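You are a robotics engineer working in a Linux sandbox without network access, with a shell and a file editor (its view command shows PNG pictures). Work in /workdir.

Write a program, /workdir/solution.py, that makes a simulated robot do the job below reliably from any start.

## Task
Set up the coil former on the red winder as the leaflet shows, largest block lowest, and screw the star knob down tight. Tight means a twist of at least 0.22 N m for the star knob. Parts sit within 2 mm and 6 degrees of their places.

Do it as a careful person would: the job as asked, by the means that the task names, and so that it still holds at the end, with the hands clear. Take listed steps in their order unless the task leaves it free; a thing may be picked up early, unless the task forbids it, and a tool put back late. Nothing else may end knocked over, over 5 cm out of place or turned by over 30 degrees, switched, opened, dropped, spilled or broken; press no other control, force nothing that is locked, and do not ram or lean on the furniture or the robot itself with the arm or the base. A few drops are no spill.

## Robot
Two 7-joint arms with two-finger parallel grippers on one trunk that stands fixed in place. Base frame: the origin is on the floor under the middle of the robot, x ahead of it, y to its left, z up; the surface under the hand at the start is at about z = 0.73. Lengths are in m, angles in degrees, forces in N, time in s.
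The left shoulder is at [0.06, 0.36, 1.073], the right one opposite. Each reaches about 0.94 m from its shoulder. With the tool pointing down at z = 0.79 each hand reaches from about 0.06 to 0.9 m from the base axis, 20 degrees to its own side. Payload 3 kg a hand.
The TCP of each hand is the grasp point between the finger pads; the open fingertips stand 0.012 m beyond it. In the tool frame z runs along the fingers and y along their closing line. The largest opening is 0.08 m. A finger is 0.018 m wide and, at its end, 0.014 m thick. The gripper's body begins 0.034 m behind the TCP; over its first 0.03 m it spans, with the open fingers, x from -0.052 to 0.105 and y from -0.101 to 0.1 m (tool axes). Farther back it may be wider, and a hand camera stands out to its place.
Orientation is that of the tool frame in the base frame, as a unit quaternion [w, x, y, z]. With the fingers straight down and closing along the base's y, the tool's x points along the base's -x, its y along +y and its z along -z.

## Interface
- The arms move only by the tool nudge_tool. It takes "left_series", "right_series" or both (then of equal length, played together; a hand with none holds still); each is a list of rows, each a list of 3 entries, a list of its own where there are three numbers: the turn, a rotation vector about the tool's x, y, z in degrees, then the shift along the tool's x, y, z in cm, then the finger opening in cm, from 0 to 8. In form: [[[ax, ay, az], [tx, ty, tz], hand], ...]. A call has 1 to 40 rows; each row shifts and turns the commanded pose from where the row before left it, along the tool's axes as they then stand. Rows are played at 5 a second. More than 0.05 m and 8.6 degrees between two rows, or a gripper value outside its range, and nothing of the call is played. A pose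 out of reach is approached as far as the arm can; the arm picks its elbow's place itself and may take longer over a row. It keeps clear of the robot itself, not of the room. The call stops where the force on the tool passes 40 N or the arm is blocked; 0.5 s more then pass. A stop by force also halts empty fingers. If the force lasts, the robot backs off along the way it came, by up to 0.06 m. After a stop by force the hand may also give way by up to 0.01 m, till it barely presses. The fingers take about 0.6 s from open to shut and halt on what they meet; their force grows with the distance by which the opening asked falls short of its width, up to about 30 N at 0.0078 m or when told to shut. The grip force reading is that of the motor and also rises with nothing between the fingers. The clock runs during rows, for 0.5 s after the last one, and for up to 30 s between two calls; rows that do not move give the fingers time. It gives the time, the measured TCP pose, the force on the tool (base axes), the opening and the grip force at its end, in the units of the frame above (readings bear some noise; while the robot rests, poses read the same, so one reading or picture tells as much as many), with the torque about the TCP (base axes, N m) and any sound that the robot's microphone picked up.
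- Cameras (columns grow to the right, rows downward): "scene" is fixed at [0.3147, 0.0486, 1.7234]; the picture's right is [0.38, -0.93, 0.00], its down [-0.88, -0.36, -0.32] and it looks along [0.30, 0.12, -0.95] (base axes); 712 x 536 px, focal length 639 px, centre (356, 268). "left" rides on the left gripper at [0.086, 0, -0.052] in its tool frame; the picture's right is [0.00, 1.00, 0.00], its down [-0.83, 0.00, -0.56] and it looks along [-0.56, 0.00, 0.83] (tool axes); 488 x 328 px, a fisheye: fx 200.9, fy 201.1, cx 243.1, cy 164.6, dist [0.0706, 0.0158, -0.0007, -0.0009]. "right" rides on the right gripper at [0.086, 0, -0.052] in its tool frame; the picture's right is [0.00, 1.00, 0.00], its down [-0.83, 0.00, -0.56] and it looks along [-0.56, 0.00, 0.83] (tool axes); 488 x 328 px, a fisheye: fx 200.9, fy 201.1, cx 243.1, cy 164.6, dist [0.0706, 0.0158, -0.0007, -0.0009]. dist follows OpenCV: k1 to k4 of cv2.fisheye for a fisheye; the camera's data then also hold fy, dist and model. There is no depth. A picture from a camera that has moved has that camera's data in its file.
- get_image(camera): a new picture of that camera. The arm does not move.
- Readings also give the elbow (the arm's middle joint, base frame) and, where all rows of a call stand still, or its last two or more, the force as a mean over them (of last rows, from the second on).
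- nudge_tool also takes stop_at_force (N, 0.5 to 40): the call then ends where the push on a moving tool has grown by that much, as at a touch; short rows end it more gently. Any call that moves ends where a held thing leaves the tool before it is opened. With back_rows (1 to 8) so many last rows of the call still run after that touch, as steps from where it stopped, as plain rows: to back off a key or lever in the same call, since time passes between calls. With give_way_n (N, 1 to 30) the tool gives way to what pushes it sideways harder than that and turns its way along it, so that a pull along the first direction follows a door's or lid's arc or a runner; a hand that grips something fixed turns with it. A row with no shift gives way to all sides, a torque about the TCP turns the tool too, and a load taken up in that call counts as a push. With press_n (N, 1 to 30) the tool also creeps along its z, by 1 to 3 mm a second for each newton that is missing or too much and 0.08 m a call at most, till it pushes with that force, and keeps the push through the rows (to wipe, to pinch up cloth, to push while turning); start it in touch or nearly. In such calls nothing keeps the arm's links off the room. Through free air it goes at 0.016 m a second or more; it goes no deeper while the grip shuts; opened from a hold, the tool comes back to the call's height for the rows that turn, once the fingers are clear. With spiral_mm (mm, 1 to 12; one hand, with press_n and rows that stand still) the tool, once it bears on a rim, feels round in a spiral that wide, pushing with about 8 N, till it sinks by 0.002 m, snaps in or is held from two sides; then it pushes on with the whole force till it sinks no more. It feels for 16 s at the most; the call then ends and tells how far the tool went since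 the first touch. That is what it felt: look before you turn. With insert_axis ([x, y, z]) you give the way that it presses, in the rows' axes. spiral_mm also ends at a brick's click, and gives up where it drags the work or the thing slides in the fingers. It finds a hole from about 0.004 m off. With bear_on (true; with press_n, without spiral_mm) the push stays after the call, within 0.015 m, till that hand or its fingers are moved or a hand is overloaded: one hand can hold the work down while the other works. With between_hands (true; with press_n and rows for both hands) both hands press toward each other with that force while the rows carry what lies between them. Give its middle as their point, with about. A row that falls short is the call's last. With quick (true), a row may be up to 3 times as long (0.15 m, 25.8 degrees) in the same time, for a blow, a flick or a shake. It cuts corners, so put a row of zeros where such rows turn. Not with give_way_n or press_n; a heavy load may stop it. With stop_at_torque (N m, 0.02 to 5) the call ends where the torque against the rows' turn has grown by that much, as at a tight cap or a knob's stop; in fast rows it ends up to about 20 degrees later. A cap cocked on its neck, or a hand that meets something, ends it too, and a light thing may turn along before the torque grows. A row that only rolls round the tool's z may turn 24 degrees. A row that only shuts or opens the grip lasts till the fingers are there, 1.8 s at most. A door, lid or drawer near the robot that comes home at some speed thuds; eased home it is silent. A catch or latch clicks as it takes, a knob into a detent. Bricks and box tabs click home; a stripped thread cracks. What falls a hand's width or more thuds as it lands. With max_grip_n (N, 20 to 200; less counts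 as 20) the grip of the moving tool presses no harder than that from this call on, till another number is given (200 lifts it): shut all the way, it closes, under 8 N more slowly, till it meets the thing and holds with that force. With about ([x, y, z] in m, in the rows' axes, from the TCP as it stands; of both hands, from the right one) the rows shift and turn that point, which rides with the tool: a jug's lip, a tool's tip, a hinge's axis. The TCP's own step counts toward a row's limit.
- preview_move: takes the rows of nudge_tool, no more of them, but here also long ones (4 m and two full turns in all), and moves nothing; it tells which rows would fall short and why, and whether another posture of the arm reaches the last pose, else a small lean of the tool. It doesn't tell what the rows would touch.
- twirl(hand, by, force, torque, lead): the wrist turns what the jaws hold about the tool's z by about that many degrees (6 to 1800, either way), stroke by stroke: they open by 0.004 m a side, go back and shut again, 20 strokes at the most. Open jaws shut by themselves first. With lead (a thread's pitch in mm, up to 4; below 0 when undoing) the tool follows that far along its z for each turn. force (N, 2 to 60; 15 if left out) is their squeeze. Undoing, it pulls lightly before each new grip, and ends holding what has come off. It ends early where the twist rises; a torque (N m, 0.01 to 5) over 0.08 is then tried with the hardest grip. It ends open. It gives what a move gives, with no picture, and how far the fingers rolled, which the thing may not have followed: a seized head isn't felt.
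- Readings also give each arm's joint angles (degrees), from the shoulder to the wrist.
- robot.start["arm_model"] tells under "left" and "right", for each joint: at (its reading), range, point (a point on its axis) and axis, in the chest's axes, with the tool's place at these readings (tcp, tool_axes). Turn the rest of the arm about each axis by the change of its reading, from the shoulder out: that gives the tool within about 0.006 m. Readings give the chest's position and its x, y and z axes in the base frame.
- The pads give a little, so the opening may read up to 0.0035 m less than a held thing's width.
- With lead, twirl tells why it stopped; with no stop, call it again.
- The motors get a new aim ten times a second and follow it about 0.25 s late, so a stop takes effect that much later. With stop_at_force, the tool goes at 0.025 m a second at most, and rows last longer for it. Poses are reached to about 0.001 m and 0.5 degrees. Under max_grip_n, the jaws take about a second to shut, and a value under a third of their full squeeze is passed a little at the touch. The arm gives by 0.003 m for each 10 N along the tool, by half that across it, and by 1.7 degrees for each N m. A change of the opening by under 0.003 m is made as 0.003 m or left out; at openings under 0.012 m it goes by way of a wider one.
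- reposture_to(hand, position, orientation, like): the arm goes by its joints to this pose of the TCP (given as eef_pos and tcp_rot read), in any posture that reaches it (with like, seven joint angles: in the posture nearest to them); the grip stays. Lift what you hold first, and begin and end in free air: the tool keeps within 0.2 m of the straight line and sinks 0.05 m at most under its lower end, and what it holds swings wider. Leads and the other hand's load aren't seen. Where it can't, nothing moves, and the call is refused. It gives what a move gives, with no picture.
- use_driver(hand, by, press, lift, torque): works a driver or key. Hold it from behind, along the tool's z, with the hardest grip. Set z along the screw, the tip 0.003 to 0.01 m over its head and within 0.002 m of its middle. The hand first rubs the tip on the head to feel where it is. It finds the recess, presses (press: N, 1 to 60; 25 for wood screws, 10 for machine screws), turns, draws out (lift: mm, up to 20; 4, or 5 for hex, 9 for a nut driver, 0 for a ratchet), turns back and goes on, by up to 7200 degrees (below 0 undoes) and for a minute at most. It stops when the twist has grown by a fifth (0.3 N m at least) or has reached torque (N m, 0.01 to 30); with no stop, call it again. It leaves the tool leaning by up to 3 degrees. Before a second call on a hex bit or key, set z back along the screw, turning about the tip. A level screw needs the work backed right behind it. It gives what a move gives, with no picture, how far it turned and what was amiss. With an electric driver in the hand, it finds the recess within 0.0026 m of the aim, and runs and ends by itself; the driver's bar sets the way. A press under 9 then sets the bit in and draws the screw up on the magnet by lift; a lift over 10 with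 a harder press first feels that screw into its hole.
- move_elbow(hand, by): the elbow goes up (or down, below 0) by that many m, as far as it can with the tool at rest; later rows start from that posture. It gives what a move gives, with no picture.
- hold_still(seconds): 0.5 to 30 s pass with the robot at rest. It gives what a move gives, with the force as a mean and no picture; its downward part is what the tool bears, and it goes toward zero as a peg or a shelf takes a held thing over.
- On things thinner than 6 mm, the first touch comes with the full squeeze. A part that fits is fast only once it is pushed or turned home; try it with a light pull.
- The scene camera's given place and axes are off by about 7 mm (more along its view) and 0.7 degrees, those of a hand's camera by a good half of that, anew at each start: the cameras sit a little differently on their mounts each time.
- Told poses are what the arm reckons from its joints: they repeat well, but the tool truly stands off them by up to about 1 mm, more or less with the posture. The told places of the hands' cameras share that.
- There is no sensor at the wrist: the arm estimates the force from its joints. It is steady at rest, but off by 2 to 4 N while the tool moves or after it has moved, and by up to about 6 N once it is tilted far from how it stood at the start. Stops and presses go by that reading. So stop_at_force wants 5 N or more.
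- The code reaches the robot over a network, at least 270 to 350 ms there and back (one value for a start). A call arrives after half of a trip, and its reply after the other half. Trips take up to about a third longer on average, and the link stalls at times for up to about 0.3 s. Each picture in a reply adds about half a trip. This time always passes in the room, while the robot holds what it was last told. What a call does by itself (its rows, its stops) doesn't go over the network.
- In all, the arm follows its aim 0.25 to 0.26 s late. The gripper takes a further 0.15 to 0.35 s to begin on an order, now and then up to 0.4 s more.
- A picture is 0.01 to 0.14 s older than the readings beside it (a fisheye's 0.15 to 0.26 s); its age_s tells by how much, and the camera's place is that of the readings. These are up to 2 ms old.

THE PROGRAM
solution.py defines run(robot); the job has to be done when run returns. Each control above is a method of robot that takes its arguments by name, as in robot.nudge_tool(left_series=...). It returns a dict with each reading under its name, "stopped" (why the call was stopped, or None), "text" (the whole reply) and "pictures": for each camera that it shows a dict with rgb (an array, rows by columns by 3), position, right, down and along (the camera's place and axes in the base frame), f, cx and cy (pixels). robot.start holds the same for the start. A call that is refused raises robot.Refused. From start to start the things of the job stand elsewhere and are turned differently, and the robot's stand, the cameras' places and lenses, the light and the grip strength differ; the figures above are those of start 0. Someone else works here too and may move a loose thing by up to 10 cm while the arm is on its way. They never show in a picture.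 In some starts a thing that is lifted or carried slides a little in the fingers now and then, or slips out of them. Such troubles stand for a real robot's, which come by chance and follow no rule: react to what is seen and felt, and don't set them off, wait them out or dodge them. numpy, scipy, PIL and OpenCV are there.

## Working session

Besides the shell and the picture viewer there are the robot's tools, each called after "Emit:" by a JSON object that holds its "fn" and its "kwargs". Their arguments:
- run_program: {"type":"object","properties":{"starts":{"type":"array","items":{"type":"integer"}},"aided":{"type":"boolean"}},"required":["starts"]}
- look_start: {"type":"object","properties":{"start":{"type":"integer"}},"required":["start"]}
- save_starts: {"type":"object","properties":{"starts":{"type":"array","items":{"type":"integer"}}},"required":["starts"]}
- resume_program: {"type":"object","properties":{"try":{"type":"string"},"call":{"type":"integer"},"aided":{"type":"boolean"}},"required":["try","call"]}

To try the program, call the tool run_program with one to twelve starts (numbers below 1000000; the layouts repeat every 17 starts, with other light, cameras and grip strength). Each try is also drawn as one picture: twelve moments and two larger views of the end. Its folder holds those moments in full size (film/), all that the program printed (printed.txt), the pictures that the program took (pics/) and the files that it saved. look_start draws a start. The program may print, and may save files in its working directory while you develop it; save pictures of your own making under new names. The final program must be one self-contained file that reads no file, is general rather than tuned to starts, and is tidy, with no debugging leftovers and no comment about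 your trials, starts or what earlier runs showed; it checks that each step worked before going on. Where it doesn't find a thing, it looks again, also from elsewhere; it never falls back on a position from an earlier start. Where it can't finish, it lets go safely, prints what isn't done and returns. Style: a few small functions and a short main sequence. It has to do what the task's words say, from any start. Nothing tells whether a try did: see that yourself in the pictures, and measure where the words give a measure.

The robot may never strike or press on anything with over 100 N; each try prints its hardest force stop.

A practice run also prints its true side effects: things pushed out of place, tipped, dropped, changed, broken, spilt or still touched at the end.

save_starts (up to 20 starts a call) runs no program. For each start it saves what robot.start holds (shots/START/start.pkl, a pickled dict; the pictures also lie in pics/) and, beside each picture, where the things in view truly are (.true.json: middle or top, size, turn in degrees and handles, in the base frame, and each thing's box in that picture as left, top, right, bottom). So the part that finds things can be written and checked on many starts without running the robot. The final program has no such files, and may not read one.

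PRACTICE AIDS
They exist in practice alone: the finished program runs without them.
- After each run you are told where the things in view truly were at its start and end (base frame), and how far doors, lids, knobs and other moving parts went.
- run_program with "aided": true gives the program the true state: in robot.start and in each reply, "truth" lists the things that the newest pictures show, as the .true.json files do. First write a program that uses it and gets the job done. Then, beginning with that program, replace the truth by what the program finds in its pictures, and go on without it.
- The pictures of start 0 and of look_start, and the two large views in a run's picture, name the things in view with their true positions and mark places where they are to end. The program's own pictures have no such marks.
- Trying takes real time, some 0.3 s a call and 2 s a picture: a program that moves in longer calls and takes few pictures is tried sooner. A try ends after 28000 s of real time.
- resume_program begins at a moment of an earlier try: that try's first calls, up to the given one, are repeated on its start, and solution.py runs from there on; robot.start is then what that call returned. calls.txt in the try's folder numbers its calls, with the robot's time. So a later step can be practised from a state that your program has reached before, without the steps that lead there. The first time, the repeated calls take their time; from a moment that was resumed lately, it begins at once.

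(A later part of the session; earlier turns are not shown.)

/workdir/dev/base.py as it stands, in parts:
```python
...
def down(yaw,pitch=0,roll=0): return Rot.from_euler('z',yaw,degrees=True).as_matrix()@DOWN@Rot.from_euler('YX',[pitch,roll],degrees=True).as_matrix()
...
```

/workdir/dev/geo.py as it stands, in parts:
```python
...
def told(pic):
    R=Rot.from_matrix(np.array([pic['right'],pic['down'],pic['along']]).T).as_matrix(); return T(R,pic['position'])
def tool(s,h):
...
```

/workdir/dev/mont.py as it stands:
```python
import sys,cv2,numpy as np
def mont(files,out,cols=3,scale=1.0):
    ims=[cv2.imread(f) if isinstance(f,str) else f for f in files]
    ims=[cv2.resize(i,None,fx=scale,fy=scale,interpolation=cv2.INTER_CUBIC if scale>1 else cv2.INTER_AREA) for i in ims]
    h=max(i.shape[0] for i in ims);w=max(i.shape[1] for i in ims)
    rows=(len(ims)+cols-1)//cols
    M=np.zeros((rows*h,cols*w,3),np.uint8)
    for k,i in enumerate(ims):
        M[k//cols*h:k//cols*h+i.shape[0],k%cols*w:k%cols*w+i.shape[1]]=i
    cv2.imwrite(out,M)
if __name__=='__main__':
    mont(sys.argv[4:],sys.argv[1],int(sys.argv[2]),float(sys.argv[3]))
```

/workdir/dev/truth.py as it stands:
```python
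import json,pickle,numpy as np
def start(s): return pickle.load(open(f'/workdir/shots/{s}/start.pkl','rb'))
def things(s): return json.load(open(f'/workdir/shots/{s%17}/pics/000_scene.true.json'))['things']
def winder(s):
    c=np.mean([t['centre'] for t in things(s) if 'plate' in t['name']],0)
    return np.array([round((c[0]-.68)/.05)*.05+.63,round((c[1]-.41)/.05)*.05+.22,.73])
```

```bash
cd /workdir; cat > solution.py <<'E'
"""Stacks the coil former on the red winder and screws the star knob tight.

Things are found by fitting their shapes to the hand cameras' pictures. Poses
are 4 x 4 matrices in the base frame; lengths are in m and angles in degrees.
"""
from collections import namedtuple
from functools import lru_cache
from itertools import product

import cv2
import numpy as np
from numpy.linalg import inv, norm
from scipy.optimize import least_squares
from scipy.spatial.transform import Rotation

TABLE_ABOUT = 0.73
RACK, FACEPLATE, PIN_TOP, STUD_TOP = 0.014, 0.072, 0.132, 0.146  # over the table
TRAVEL = STUD_TOP + 0.05  # height of the TCP at which a load clears everything
FINGERTIP, WIDEST = 0.0126, 0.08
STRETCH = 0.703  # from shoulder to wrist, with the elbow still bent
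SPIRAL_TRAVEL = 0.08
THREAD_MM = 1.25
TIGHT_NM, AIM_NM = 0.22, 0.38

# How far a pose may be from its guess: shifts and turns in the thing's own axes.
LYING = np.array([0.005, 0.005, 0.0005, 0.5, 0.5, 8])
LEANING = np.array([0.005, 0.005, 0.004, 8, 6, 8])
HELD = np.array([0.005, 0.002, 0.003, 3, 6, 6])
THREADED = np.array([0.001, 0.001, 0.005, 2, 2, 1])


class Unfinished(Exception):
    """The job cannot be taken any further."""


class Setback(Exception):
    """A step went wrong, and can be tried again after a fresh look."""


# ---------------------------------------------------------------- geometry

def frame(place=(0, 0, 0), turn=(0, 0, 0)):
    """Pose, or stack of poses, from a place and a rotation vector."""
    place, turn = np.broadcast_arrays(np.array(place, float), np.array(turn, float))
    pose = np.tile(np.eye(4), place.shape[:-1] + (1, 1))
    pose[..., :3, :3] = Rotation.from_rotvec(turn.copy(), degrees=True).as_matrix()
    pose[..., :3, 3] = place
    return pose


def spin(x=0, y=0, z=0):
    return frame(turn=(x, y, z))


def shift(x=0, y=0, z=0):
    return frame((x, y, z))


def turn_of(pose):
    return Rotation.from_matrix(pose[:3, :3]).as_rotvec(degrees=True)


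def yaw_of(pose):
    return np.degrees(np.arctan2(pose[1, 0], pose[0, 0]))


def tilt_of(pose):
    return np.degrees(np.arccos(np.clip(pose[2, 2], -1, 1)))


def apart(a, b):
    return norm(a[:3, 3] - b[:3, 3])


def placed(pose, points):
    return points @ np.swapaxes(pose[..., :3, :3], -1, -2) + pose[..., None, :3, 3]


DOWN = spin(y=180)


def tool_at(place, yaw=0, pitch=0, roll=0):
    """Tool pose with the fingers down; pitch raises the hand's camera."""
    return frame(place, (0, 0, yaw)) @ DOWN @ spin(y=pitch) @ spin(x=roll)


Slab = namedtuple("Slab", "length width low high x y radius", defaults=(0, 0, 0))


def gap(slabs, points):
    """Distance of points from slabs, each taken to reach all the way down."""
    least = np.inf
    for s in slabs:
        dx = abs(points[:, 0] - s.x) - s.length / 2 + s.radius
        dy = abs(points[:, 1] - s.y) - s.width / 2 + s.radius
        side = np.where((dx > 0) & (dy > 0), np.hypot(dx, dy), np.maximum(dx, dy)) - s.radius
        least = min(least, np.maximum(side, points[:, 2] - s.high).min())
    return least


def hidden(solids, points, eye):
    """Which points have one of the (slabs, pose) between them and the eye."""
    out = np.zeros(len(points), bool)
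    for slabs, pose in solids:
        local = placed(inv(pose), points).T
        way = placed(inv(pose), eye[None]).T - local + 1e-9
        for s in slabs:
            a = (np.c_[[s.x - s.length / 2, s.y - s.width / 2, s.low]] - local) / way
            b = (np.c_[[s.x + s.length / 2, s.y + s.width / 2, s.high]] - local) / way
            enter, leave = np.minimum(a, b).max(0), np.maximum(a, b).min(0)
            out |= (enter > 1e-3) & (enter < np.minimum(leave, 1))
    return out


# ------------------------------------------------------------------ shapes

def stadium(length, width):
    angle = np.radians(np.linspace(-90, 90, 9))
    end = np.c_[length - width + width * np.cos(angle), width * np.sin(angle)] / 2
    return np.r_[end, -end]


def rectangle(length, width):
    return np.array([[1, -1], [1, 1], [-1, 1], [-1, -1]]) * [length / 2, width / 2]


def circle(radius, centre=(0, 0), lobes=0.0, corners=12):
    angle = np.arange(corners) * 2 * np.pi / corners
    radii = radius / np.cos(np.pi / corners) + lobes * np.cos(5 * angle)
    return np.c_[radii * np.cos(angle), radii * np.sin(angle)] + centre


def rim(outline, z, wall=0.0, spacing=0.005):
    """Edge samples: point, outward normal, and height of the wall's other rim."""
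    rows = []
    for a, b in zip(outline, np.roll(outline, -1, 0)):
        count, (dx, dy) = int(norm(b - a) / spacing) + 1, (b - a) / norm(b - a)
        rows += [[*(a + (b - a) * (i + 0.5) / count), z, dy, -dx, 0, wall] for i in range(count)]
    return np.array(rows)


def prism(outline, low, high):
    return np.r_[rim(outline, high, low - high), rim(outline, low, high - low)]


class Shape:
    """A thing's colour, visible edges and bulk, in its own axes."""

    def __init__(self, name, colour, outline, low, high, slabs, details=(), margin=0.002):
        self.name, self.colour, self.slabs, self.top = name, colour, slabs, high
        self.length, self.width = np.ptp(outline, axis=0)
        self.bottom = min(s.low for s in slabs)
        self.hull = prism(outline, low, high)[:, :3]
        self.edges = np.vstack([prism(outline, low, high), *details])
        # Colour probes: just inside the outline, and just outside its two rims.
        ring = rim(outline, 0)
        ring = ring[np.linspace(0, len(ring), 30, endpoint=False).astype(int)]
        self.probes = np.vstack([ring[:, :3] + out * margin * ring[:, 3:6] + [0, 0, z]
                                 for out, z in ((-1, (low + high) / 2), (1, low), (1, high))])


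def holed_part(name, colour, length, width, height):
    top = height / 2
    holes = [rim(circle(r, (x, 0)), top) for x, r in ((-0.024, 0.0036), (0, 0.0045), (0.024, 0.0036))]
    slab = Slab(length, width, -top, top, radius=width / 2)
    return Shape(name, colour, stadium(length, width), -top, top, [slab], holes)


STACK = [holed_part("large block", "wood", 0.112, 0.044, 0.016),
         holed_part("first divider", "brown", 0.128, 0.058, 0.004),
         holed_part("medium block", "wood", 0.094, 0.036, 0.016),
         holed_part("second divider", "brown", 0.128, 0.058, 0.004),
         holed_part("small block", "wood", 0.076, 0.028, 0.016),
         holed_part("cheek plate", "pale", 0.128, 0.058, 0.006)]
KNOB = Shape("star knob", "black", circle(0.017, lobes=0.002, corners=40), -0.0005, 0.0095,
             [Slab(0.034, 0.034, -0.0005, 0.0115, radius=0.013), Slab(0.02, 0.02, -0.0115, 0, radius=0.01)],
             [prism(circle(0.01), -0.0115, -0.002), rim(circle(0.007, corners=24), 0.0115),
              rim(circle(0.0035), 0.0115)])
WINDER = Shape("winder", "pale", stadium(0.128, 0.058), FACEPLATE - 0.006, FACEPLATE,
               [Slab(0.124, 0.104, 0, 0.008), Slab(0.088, 0.072, 0, 0.06),  # base, housing
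                Slab(0.114, 0.094, 0, 0.0125),  # bolt heads
                Slab(0.128, 0.058, FACEPLATE - 0.006, FACEPLATE, radius=0.029),
                Slab(0.056, 0.01, FACEPLATE, PIN_TOP), Slab(0.012, 0.012, FACEPLATE, STUD_TOP),
                Slab(0.008, 0.03, 0.035, 0.043, 0, 0.05),  # crank: shaft, arm, handle
                Slab(0.058, 0.008, 0.024, 0.043, 0.025, 0.062),
                Slab(0.016, 0.042, 0.019, 0.036, 0.052, 0.083)],
               [prism(rectangle(0.1238, 0.104), 0.0015, 0.008),
                *(rim(circle(0.00485, bolt), 0.0129) for bolt in rectangle(0.104, 0.084))])
LEAFLET = Shape("leaflet", "pale", rectangle(0.42, 0.3), -0.001, 0,
                [Slab(0.44, 0.32, -0.002, 0.008)], margin=0.006)


def resting_poses(shape):
    """The ways a thing can rest over a point of the table."""
    if shape is LEAFLET:
        return [spin(x=60) @ shift(y=shape.width / 2)]
    flat = shift(z=-shape.bottom)
    return [flat] if shape is WINDER else [flat, shift(z=RACK) @ flat]


def hand_slabs(opening):
    """The gripper in tool axes; its camera sees the first five slabs."""
    fingers = [slab for side in (1, -1) for slab in (
        Slab(0.019, 0.014, -0.012, FINGERTIP, 0, side * (opening / 2 + 0.007)),
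        Slab(0.021, 0.024, -0.034, -0.008, 0, side * (opening / 2 + 0.016)))]
    return fingers + [Slab(0.042, 0.206, -0.06, -0.034), Slab(0.064, 0.208, -0.15, -0.06),
                      Slab(0.11, 0.11, -0.28, -0.1), Slab(0.026, 0.08, -0.115, -0.055, -0.04),
                      Slab(0.05, 0.016, -0.115, -0.06, 0.055), Slab(0.04, 0.03, -0.085, -0.037, 0.092)]


@lru_cache
def hand_points(opening):
    points = []
    for s in hand_slabs(opening):
        spans = [(s.x - s.length / 2, s.x + s.length / 2), (s.y - s.width / 2, s.y + s.width / 2),
                 (s.low, s.high)]
        spacing = 0.009 if s.high > -0.05 else 0.02
        grid = np.array(list(product(*(np.linspace(a, b, int((b - a) / spacing) + 2) for a, b in spans))))
        points.append(grid[((grid == grid.min(0)) | (grid == grid.max(0))).any(1)])
    return np.vstack(points)


# ------------------------------------------------------------------ vision

def colour_masks(rgb):
    """Sorts pixels by their colour relative to the green mat."""
    logs = np.log(cv2.GaussianBlur(rgb, (0, 0), 0.7) + 8)
    tones = np.dstack([logs[..., 0] - logs[..., 1], logs[..., 2] - logs[..., 1], logs.mean(2)])
    lit = cv2.blur(tones, (7, 7))[tones[..., 2] > 4]
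    redness = lit[:, 0] + lit[:, 1] / 2
    mat = np.median(lit[redness < np.percentile(redness, 30)], axis=0)
    red, blue, light = np.moveaxis(tones - mat - [0.115, 0.05, 0], 2, 0)
    hue, strength = np.degrees(np.arctan2(-blue, red)), np.hypot(red, blue)
    green = (red < -0.055) | ((red < -0.03) & (blue < -0.03))
    vivid = ~green & (strength > 0.12)
    grey = ~green & ~vivid
    return {"mat": green, "pale": grey & (light > -0.55), "black": grey & (light < -0.28),
            "red": vivid & (abs(hue) < 11), "brown": vivid & (hue > 11) & (hue < 43),
            "wood": vivid & (hue > 43) & (hue < 90)}


class View:
    """A hand camera's picture, with the state of that hand."""

    def __init__(self, picture, mount, tool, opening):
        self.rgb = picture["rgb"].astype(np.float32)
        self.masks = colour_masks(self.rgb)
        self.mount, self.tool = mount, tool
        self.hand = (hand_slabs(opening)[:5], tool)
        axes = Rotation.from_matrix(np.c_[picture["right"], picture["down"], picture["along"]])
        self.told = frame(picture["position"], axes.as_rotvec(degrees=True))
        self.focal = np.array([picture["f"], picture["fy"]])
        self.centre = np.array([picture["cx"], picture["cy"]])
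        self.lens = [*picture["dist"][::-1], 1]

    @property
    def camera(self):
        return self.told @ self.mount

    def pixels(self, points, correction=np.eye(4)):
        local = placed(inv(self.camera @ correction), points)
        side = np.hypot(local[..., :1], local[..., 1:2]) + 1e-12
        angle = np.minimum(np.arctan2(side, local[..., 2:]), 1.6)
        return local[..., :2] / side * angle * np.polyval(self.lens, angle ** 2) * self.focal + self.centre

    def points(self, pixels, z):
        """Where the pixels' rays come down to the height z."""
        flat = (pixels - self.centre) / self.focal + 1e-9
        side, angles = norm(flat, axis=1, keepdims=True), np.linspace(0, 1.5, 200)
        angle = np.interp(side, angles * np.polyval(self.lens, angles ** 2), angles)
        rays = np.c_[flat / side * np.sin(angle), np.cos(angle)] @ self.camera[:3, :3].T
        return self.camera[:3, 3] + rays * abs(self.camera[2, 3] - z) / np.maximum(-rays[:, 2:], 0.05)

    def covers(self, pixels):
        off = pixels - self.centre
        return (abs(off[..., 1]) < self.rgb.shape[0] / 2 - 5) & (norm(off, axis=-1) < 0.475 * self.rgb.shape[1])

    def evidence(self, colour, solids, z):
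        """Per pixel: 1 for that colour, -1 for another, 0 where the height z is out of sight."""
        grid = np.dstack(np.meshgrid(*(np.arange(0.5, n, 2) for n in self.rgb.shape[1::-1])))
        blocked = hidden([self.hand, *solids], self.points(grid.reshape(-1, 2), z), self.camera[:3, 3])
        clear = np.float32(self.covers(grid) & ~blocked.reshape(grid.shape[:2]))
        clear = cv2.erode(clear, np.ones((3, 3)))
        return cv2.resize(clear, self.rgb.shape[1::-1]) * np.float32(2 * self.masks[colour] - 1)


def read(image, pixels, mode=cv2.INTER_LINEAR):
    return cv2.remap(image, np.float32(pixels), None, mode)


def match(shape, poses, sights):
    """How well the shape at each pose fits the colours in (view, evidence); 1 at best."""
    total = seen = 0
    for view, evidence in sights:
        inside, low, high = np.split(read(evidence, view.pixels(placed(poses, shape.probes))), 3, axis=1)
        outside = np.minimum(low, high)
        weight = abs(inside * outside) > 0
        total, seen = total + (weight * (inside - outside)).mean(1) / 2, seen + weight.mean(1)
    return total / np.maximum(seen, 0.6)


def climb(shape, poses, spread, sights):
    """Random local search from the given poses for the best colour match."""
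    random = np.random.default_rng(0)
    for scale in (1, 1, 0.7, 0.5, 0.35, 0.2):
        best = poses[np.argsort(-match(shape, poses, sights), kind="stable")[:8]]
        steps = random.normal(size=(320, 6)) * spread * scale
        poses = np.r_[best, np.resize(best, (320, 4, 4)) @ frame(steps[:, :3], steps[:, 3:])]
    return poses[match(shape, poses, sights).argmax()]


def find_edges(view, shape, pose, solids, reach):
    """Pairs the visible edge samples with the picture's edges within reach of them."""
    eye = view.camera[:3, 3]
    local, outward, wall = shape.edges[:, :3], shape.edges[:, 3:6], shape.edges[:, 6]
    sight = placed(inv(pose), eye[None]) - local
    wall_seen = (wall != 0) & ((sight * outward).sum(1) > 0)
    pixels, ahead, twin = (view.pixels(placed(pose, local + step)) for step in (
        0, 1e-4 * np.cross([0, 0, 1], outward), np.outer(wall, [0, 0, 1])))
    across = (ahead - pixels)[:, ::-1] * [1, -1] / norm(ahead - pixels, axis=1, keepdims=True)
    # Two rims that are too close to tell apart count as one vague edge between them.
    between = abs(((twin - pixels) * across).sum(1))
    merged = wall_seen & (between < 3.5)
    local = local + np.outer(merged * wall / 2, [0, 0, 1])
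    pixels = view.pixels(placed(pose, local))
    seen = (wall_seen | ((sight[:, 2] > 0) == (wall <= 0))) & view.covers(pixels)
    seen &= ~hidden([view.hand, (shape.slabs, pose), *solids], placed(pose, local), eye)

    span = max(reach * view.focal[0] / norm(sight, axis=1).mean(), 1.2 + reach * 600)
    steps = np.arange(-span - 1, span + 1, 0.25)
    profile = read(view.rgb, pixels[:, None] + across[:, None] * steps[:, None], cv2.INTER_CUBIC)
    slope, steps = norm(profile[:, 4:] - profile[:, :-4], axis=2), steps[3:-3]
    before, here, after = slope[:, :-2], slope[:, 1:-1], slope[:, 2:]
    peaks = here * (here >= before) * (here > after)
    best = np.arange(len(peaks)), (peaks * np.exp(-(steps / span) ** 2)).argmax(1)
    finer = (before - after)[best] / ((before - 2 * here + after)[best] - 1e-6) / 8
    found = pixels + across * (steps[best[1]] + finer.clip(-0.2, 0.2))[:, None]
    weight = ((peaks[best] - 5) / 20).clip(0, 1) / (0.3 + merged * between / 3)
    return local[seen], found[seen], across[seen], weight[seen]


def fit(shape, guess, pose, spread, views, solids, calibrate=False):
    """Fits the shape's edges, and with calibrate the camera's place on its mount as well.

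    Returns the pose and the share of the visible edges that the pictures bear out.
    """
    def misses(x):
        moved, correction = guess @ frame(x[:3], x[3:6]), frame(x[6:9], x[9:]) if calibrate else np.eye(4)
        return np.concatenate([((view.pixels(placed(moved, local), correction) - found) * across).sum(1)
                               for view, (local, found, across, _) in zip(views, edges)])

    scale = np.r_[spread, [0.004] * 3 + [0.5] * 3] if calibrate else spread
    for reach in (0.003, 0.002, 0.001, 0.0005, 0.0005):
        edges = [find_edges(view, shape, pose, solids, reach) for view in views]
        weight = np.concatenate([e[3] for e in edges])
        off = inv(guess) @ pose
        x = np.r_[off[:3, 3], turn_of(off), np.zeros(6)][:len(scale)]
        x = scale * least_squares(lambda u: np.r_[misses(u * scale) * weight, 2 * u], x / scale,
                                  loss="soft_l1" if reach > 0.001 else "cauchy", f_scale=1.5, max_nfev=12).x
        good = (abs(misses(x)) < 1.2) & (weight > 0.2)
        pose = guess @ frame(x[:3], x[3:6])
        if calibrate:
            views[0].mount[:] = views[0].mount @ frame(x[6:9], x[9:])
    return pose, good.sum() / max(len(good), 20)


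def locate(shape, guesses, spread, views, solids):
    """The shape's pose near one of the guesses and how well it fits; (None, 0) if it isn't there."""
    guesses = np.array(guesses)
    z = guesses[:, 2, 3].min() + (FACEPLATE if shape is WINDER else 0)
    sights = [(view, view.evidence(shape.colour, solids, z)) for view in views]
    guess = guesses[match(shape, guesses, sights).argmax()]
    pose = climb(shape, guess[None], spread, sights)
    pose, support = fit(shape, guess, pose, spread, views, solids)
    colours = match(shape, pose[None], sights)[0]
    return (pose, colours + support) if min(colours, support) > 0.5 and colours + support > 1.25 else (None, 0)


def candidates(shape, view, solids, table):
    """The few best resting poses of the shape anywhere in a view, as (match, pose)."""
    evidence = view.evidence(shape.colour, solids, table - 0.001)
    dense = cv2.blur(np.float32(evidence > 0), (5, 5)) > (0.3 if shape is KNOB else 0.6)
    pixels, out = np.argwhere(dense)[:, ::-1], []
    cell = 0.02 if shape is LEAFLET else 0.006
    yaws = np.arange(0, 72, 18) if shape is KNOB else np.arange(-180, 0, 12)
    for rest in resting_poses(shape):
        spots = view.points(pixels, table + rest[2, 3] + shape.top)[:, :2]
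        spots = spots[norm(spots - view.camera[:2, 3], axis=1) < 0.65]
        spots = np.unique(np.round(spots / cell), axis=0)[:30000] * cell
        if len(spots):
            places = frame(np.c_[spots, np.full(len(spots), table)])
            poses = [places @ spin(z=yaw) @ rest for yaw in yaws]
            scores = np.concatenate([match(shape, p, [(view, evidence)]) for p in poses])
            poses = np.concatenate(poses)
            for _ in range(3):
                out.append((scores.max(), poses[scores.argmax()]))
                scores[norm(poses[:, :3, 3] - out[-1][1][:3, 3], axis=1) < shape.width] = 0
    return [(score, pose) for score, pose in out if score > 0.35]
E
cat > dev/off.py <<'E'
import sys,pickle,time
sys.path.insert(0,'/workdir');sys.path.insert(0,'/workdir/dev')
from solution import *
import solution as S
from truth import start,things,winder
from mont import mont
np.set_printoptions(precision=2,suppress=True,linewidth=170)
def tp(s,h):
    w,x,y,z=s[h+'_tcp_rot'];return frame(s[h+'_eef_pos'],Rotation.from_quat([x,y,z,w]).as_rotvec(degrees=True))
def load(run,mount=None):
    mount=np.eye(4) if mount is None else mount
    return [View(r['pictures']['left'],mount,tp(s,'left'),s['left_width']) for s,r in pickle.load(open(f'/workdir/runs/{run}/log.pkl','rb')) if 'left' in r['pictures']]
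COL={'mat':(0,90,0),'pale':(255,255,255),'black':(90,0,90),'red':(0,0,255),'brown':(30,70,140),'wood':(0,220,255)}
def labels(v):
    im=np.zeros(v.rgb.shape,np.uint8)
    for k,c in COL.items(): im[v.masks[k]]=c
    im[v.masks['pale']&v.masks['black']]=(150,150,150)
    return im
def draw(v,items,k=2,solids=()):
    im=cv2.resize(v.rgb[...,::-1].astype(np.uint8),None,fx=k,fy=k,interpolation=cv2.INTER_CUBIC)
    for sh,p in items:
        if p is None: continue
        l,f,a,w=find_edges(v,sh,p,solids,.0005)
        for u,g,n,ww in zip(v.pixels(placed(p,l)),f,a,w):
            cv2.circle(im,tuple(((u+.5)*k).astype(int)),1 if k>2 else 0,(0,255,0) if abs((u-g)@n)<1.2 and ww>.2 else (255,0,255),-1)
    return im
def sp(p): return 'None' if p is None else f"{p[:3,3]*1000} yaw {yaw_of(p):.1f} tilt {tilt_of(p):.1f}"
E
cat > dev/t9.py <<'E'
from off import *
V=load('003_start0');W=frame([.632,.223,.731],(0,0,-92))
t=time.time();W,s=fit(WINDER,W,W,np.array([.01,.01,.01,.02,.02,5]),V[:12],[],True);print(sp(W),s,V[0].mount[:3,3]*1000,turn_of(V[0].mount),time.time()-t)
for sh in [WINDER,LEAFLET,*STACK[:3],*STACK[4:],KNOB]:
    sol=[] if sh is WINDER else [(WINDER.slabs,W)]
    t=time.time();c=candidates(sh,V[0],sol,.73);print(sh.name,round(time.time()-t,2))
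    for s,p in sorted(c,key=lambda c:-c[0])[:3]:
        t=time.time();q,f=locate(sh,[p],LYING,V[:2],sol);print('   ',round(s,2),p[:3,3],sp(q),round(f,2),round(time.time()-t,2))
U=load('007_start0',V[0].mount);X=load('010_start8')
ims=[]
for v in [V[1],V[15],U[10],U[38],U[-2],X[0],X[7],X[9]]: ims+=[v.rgb[...,::-1].astype(np.uint8),labels(v)]
mont(ims,'/workdir/dev/m1.png',4,1)
E
python3 dev/t9.py
```

```text
[632. 223. 731.] yaw -92.0 tilt 0.0 0.5697127937336814 [0. 0. 0.] [-0.  0.  0.] 0.1804049015045166
winder 0.49
    0.47 [0.63 0.22 0.73] [631.87 219.27 729.17] yaw -90.4 tilt 0.1 1.89 0.11
    0.43 [0.76 0.76 0.73] None 0 0.11
    0.42 [0.74 0.37 0.73] None 0 0.12
leaflet 0.1
    0.6 [0.93 0.15 0.86] [928.99 156.28 865.22] yaw -87.0 tilt 60.3 1.97 0.17
large block 0.15
    0.93 [0.53 0.17 0.75] [526.3  167.17 736.74] yaw -121.0 tilt 0.0 1.63 0.16
    0.81 [0.53 0.17 0.74] [526.31 167.29 737.81] yaw -121.1 tilt 0.0 1.67 0.16
    0.62 [ 0.61 -0.03  0.74] [616.13 -37.85 720.76] yaw -97.4 tilt 6.0 1.38 0.17
first divider 0.15
    0.83 [0.59 0.41 0.75] [587.87 407.07 744.88] yaw -93.0 tilt 0.9 1.96 0.16
    0.6 [0.59 0.41 0.73] [587.93 407.42 744.35] yaw -93.0 tilt 0.7 1.96 0.16
    0.58 [0.69 0.41 0.73] [683.46 410.09 743.64] yaw -90.0 tilt 0.2 1.94 0.16
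medium block 0.16
    0.8 [ 0.61 -0.02  0.74] [612.61 -25.1  734.67] yaw -94.5 tilt 0.9 1.78 0.16
    0.8 [ 0.61 -0.01  0.75] [612.68 -25.39 734.33] yaw -94.5 tilt 1.0 1.77 0.17
    0.68 [0.64 0.4  0.74] [636.29 405.91 738.02] yaw -92.3 tilt 4.8 1.27 0.17
small block 0.16
    0.88 [0.76 0.17 0.75] [772.39 173.09 734.35] yaw -136.5 tilt 3.2 1.59 0.18
    0.86 [0.77 0.17 0.74] [770.65 173.49 736.53] yaw -137.3 tilt 2.5 1.67 0.18
    0.79 [0.73 0.41 0.75] [726.55 409.77 749.64] yaw -89.4 tilt 27.1 1.31 0.17
cheek plate 0.74
    0.69 [0.77 0.41 0.75] [772.87 408.08 746.66] yaw -90.8 tilt 2.7 1.79 0.16
    0.57 [0.79 0.42 0.73] [774.31 409.34 744.8 ] yaw -90.1 tilt 2.3 1.79 0.16
    0.41 [0.88 0.   0.75] None 0 0.16
star knob 0.05
```

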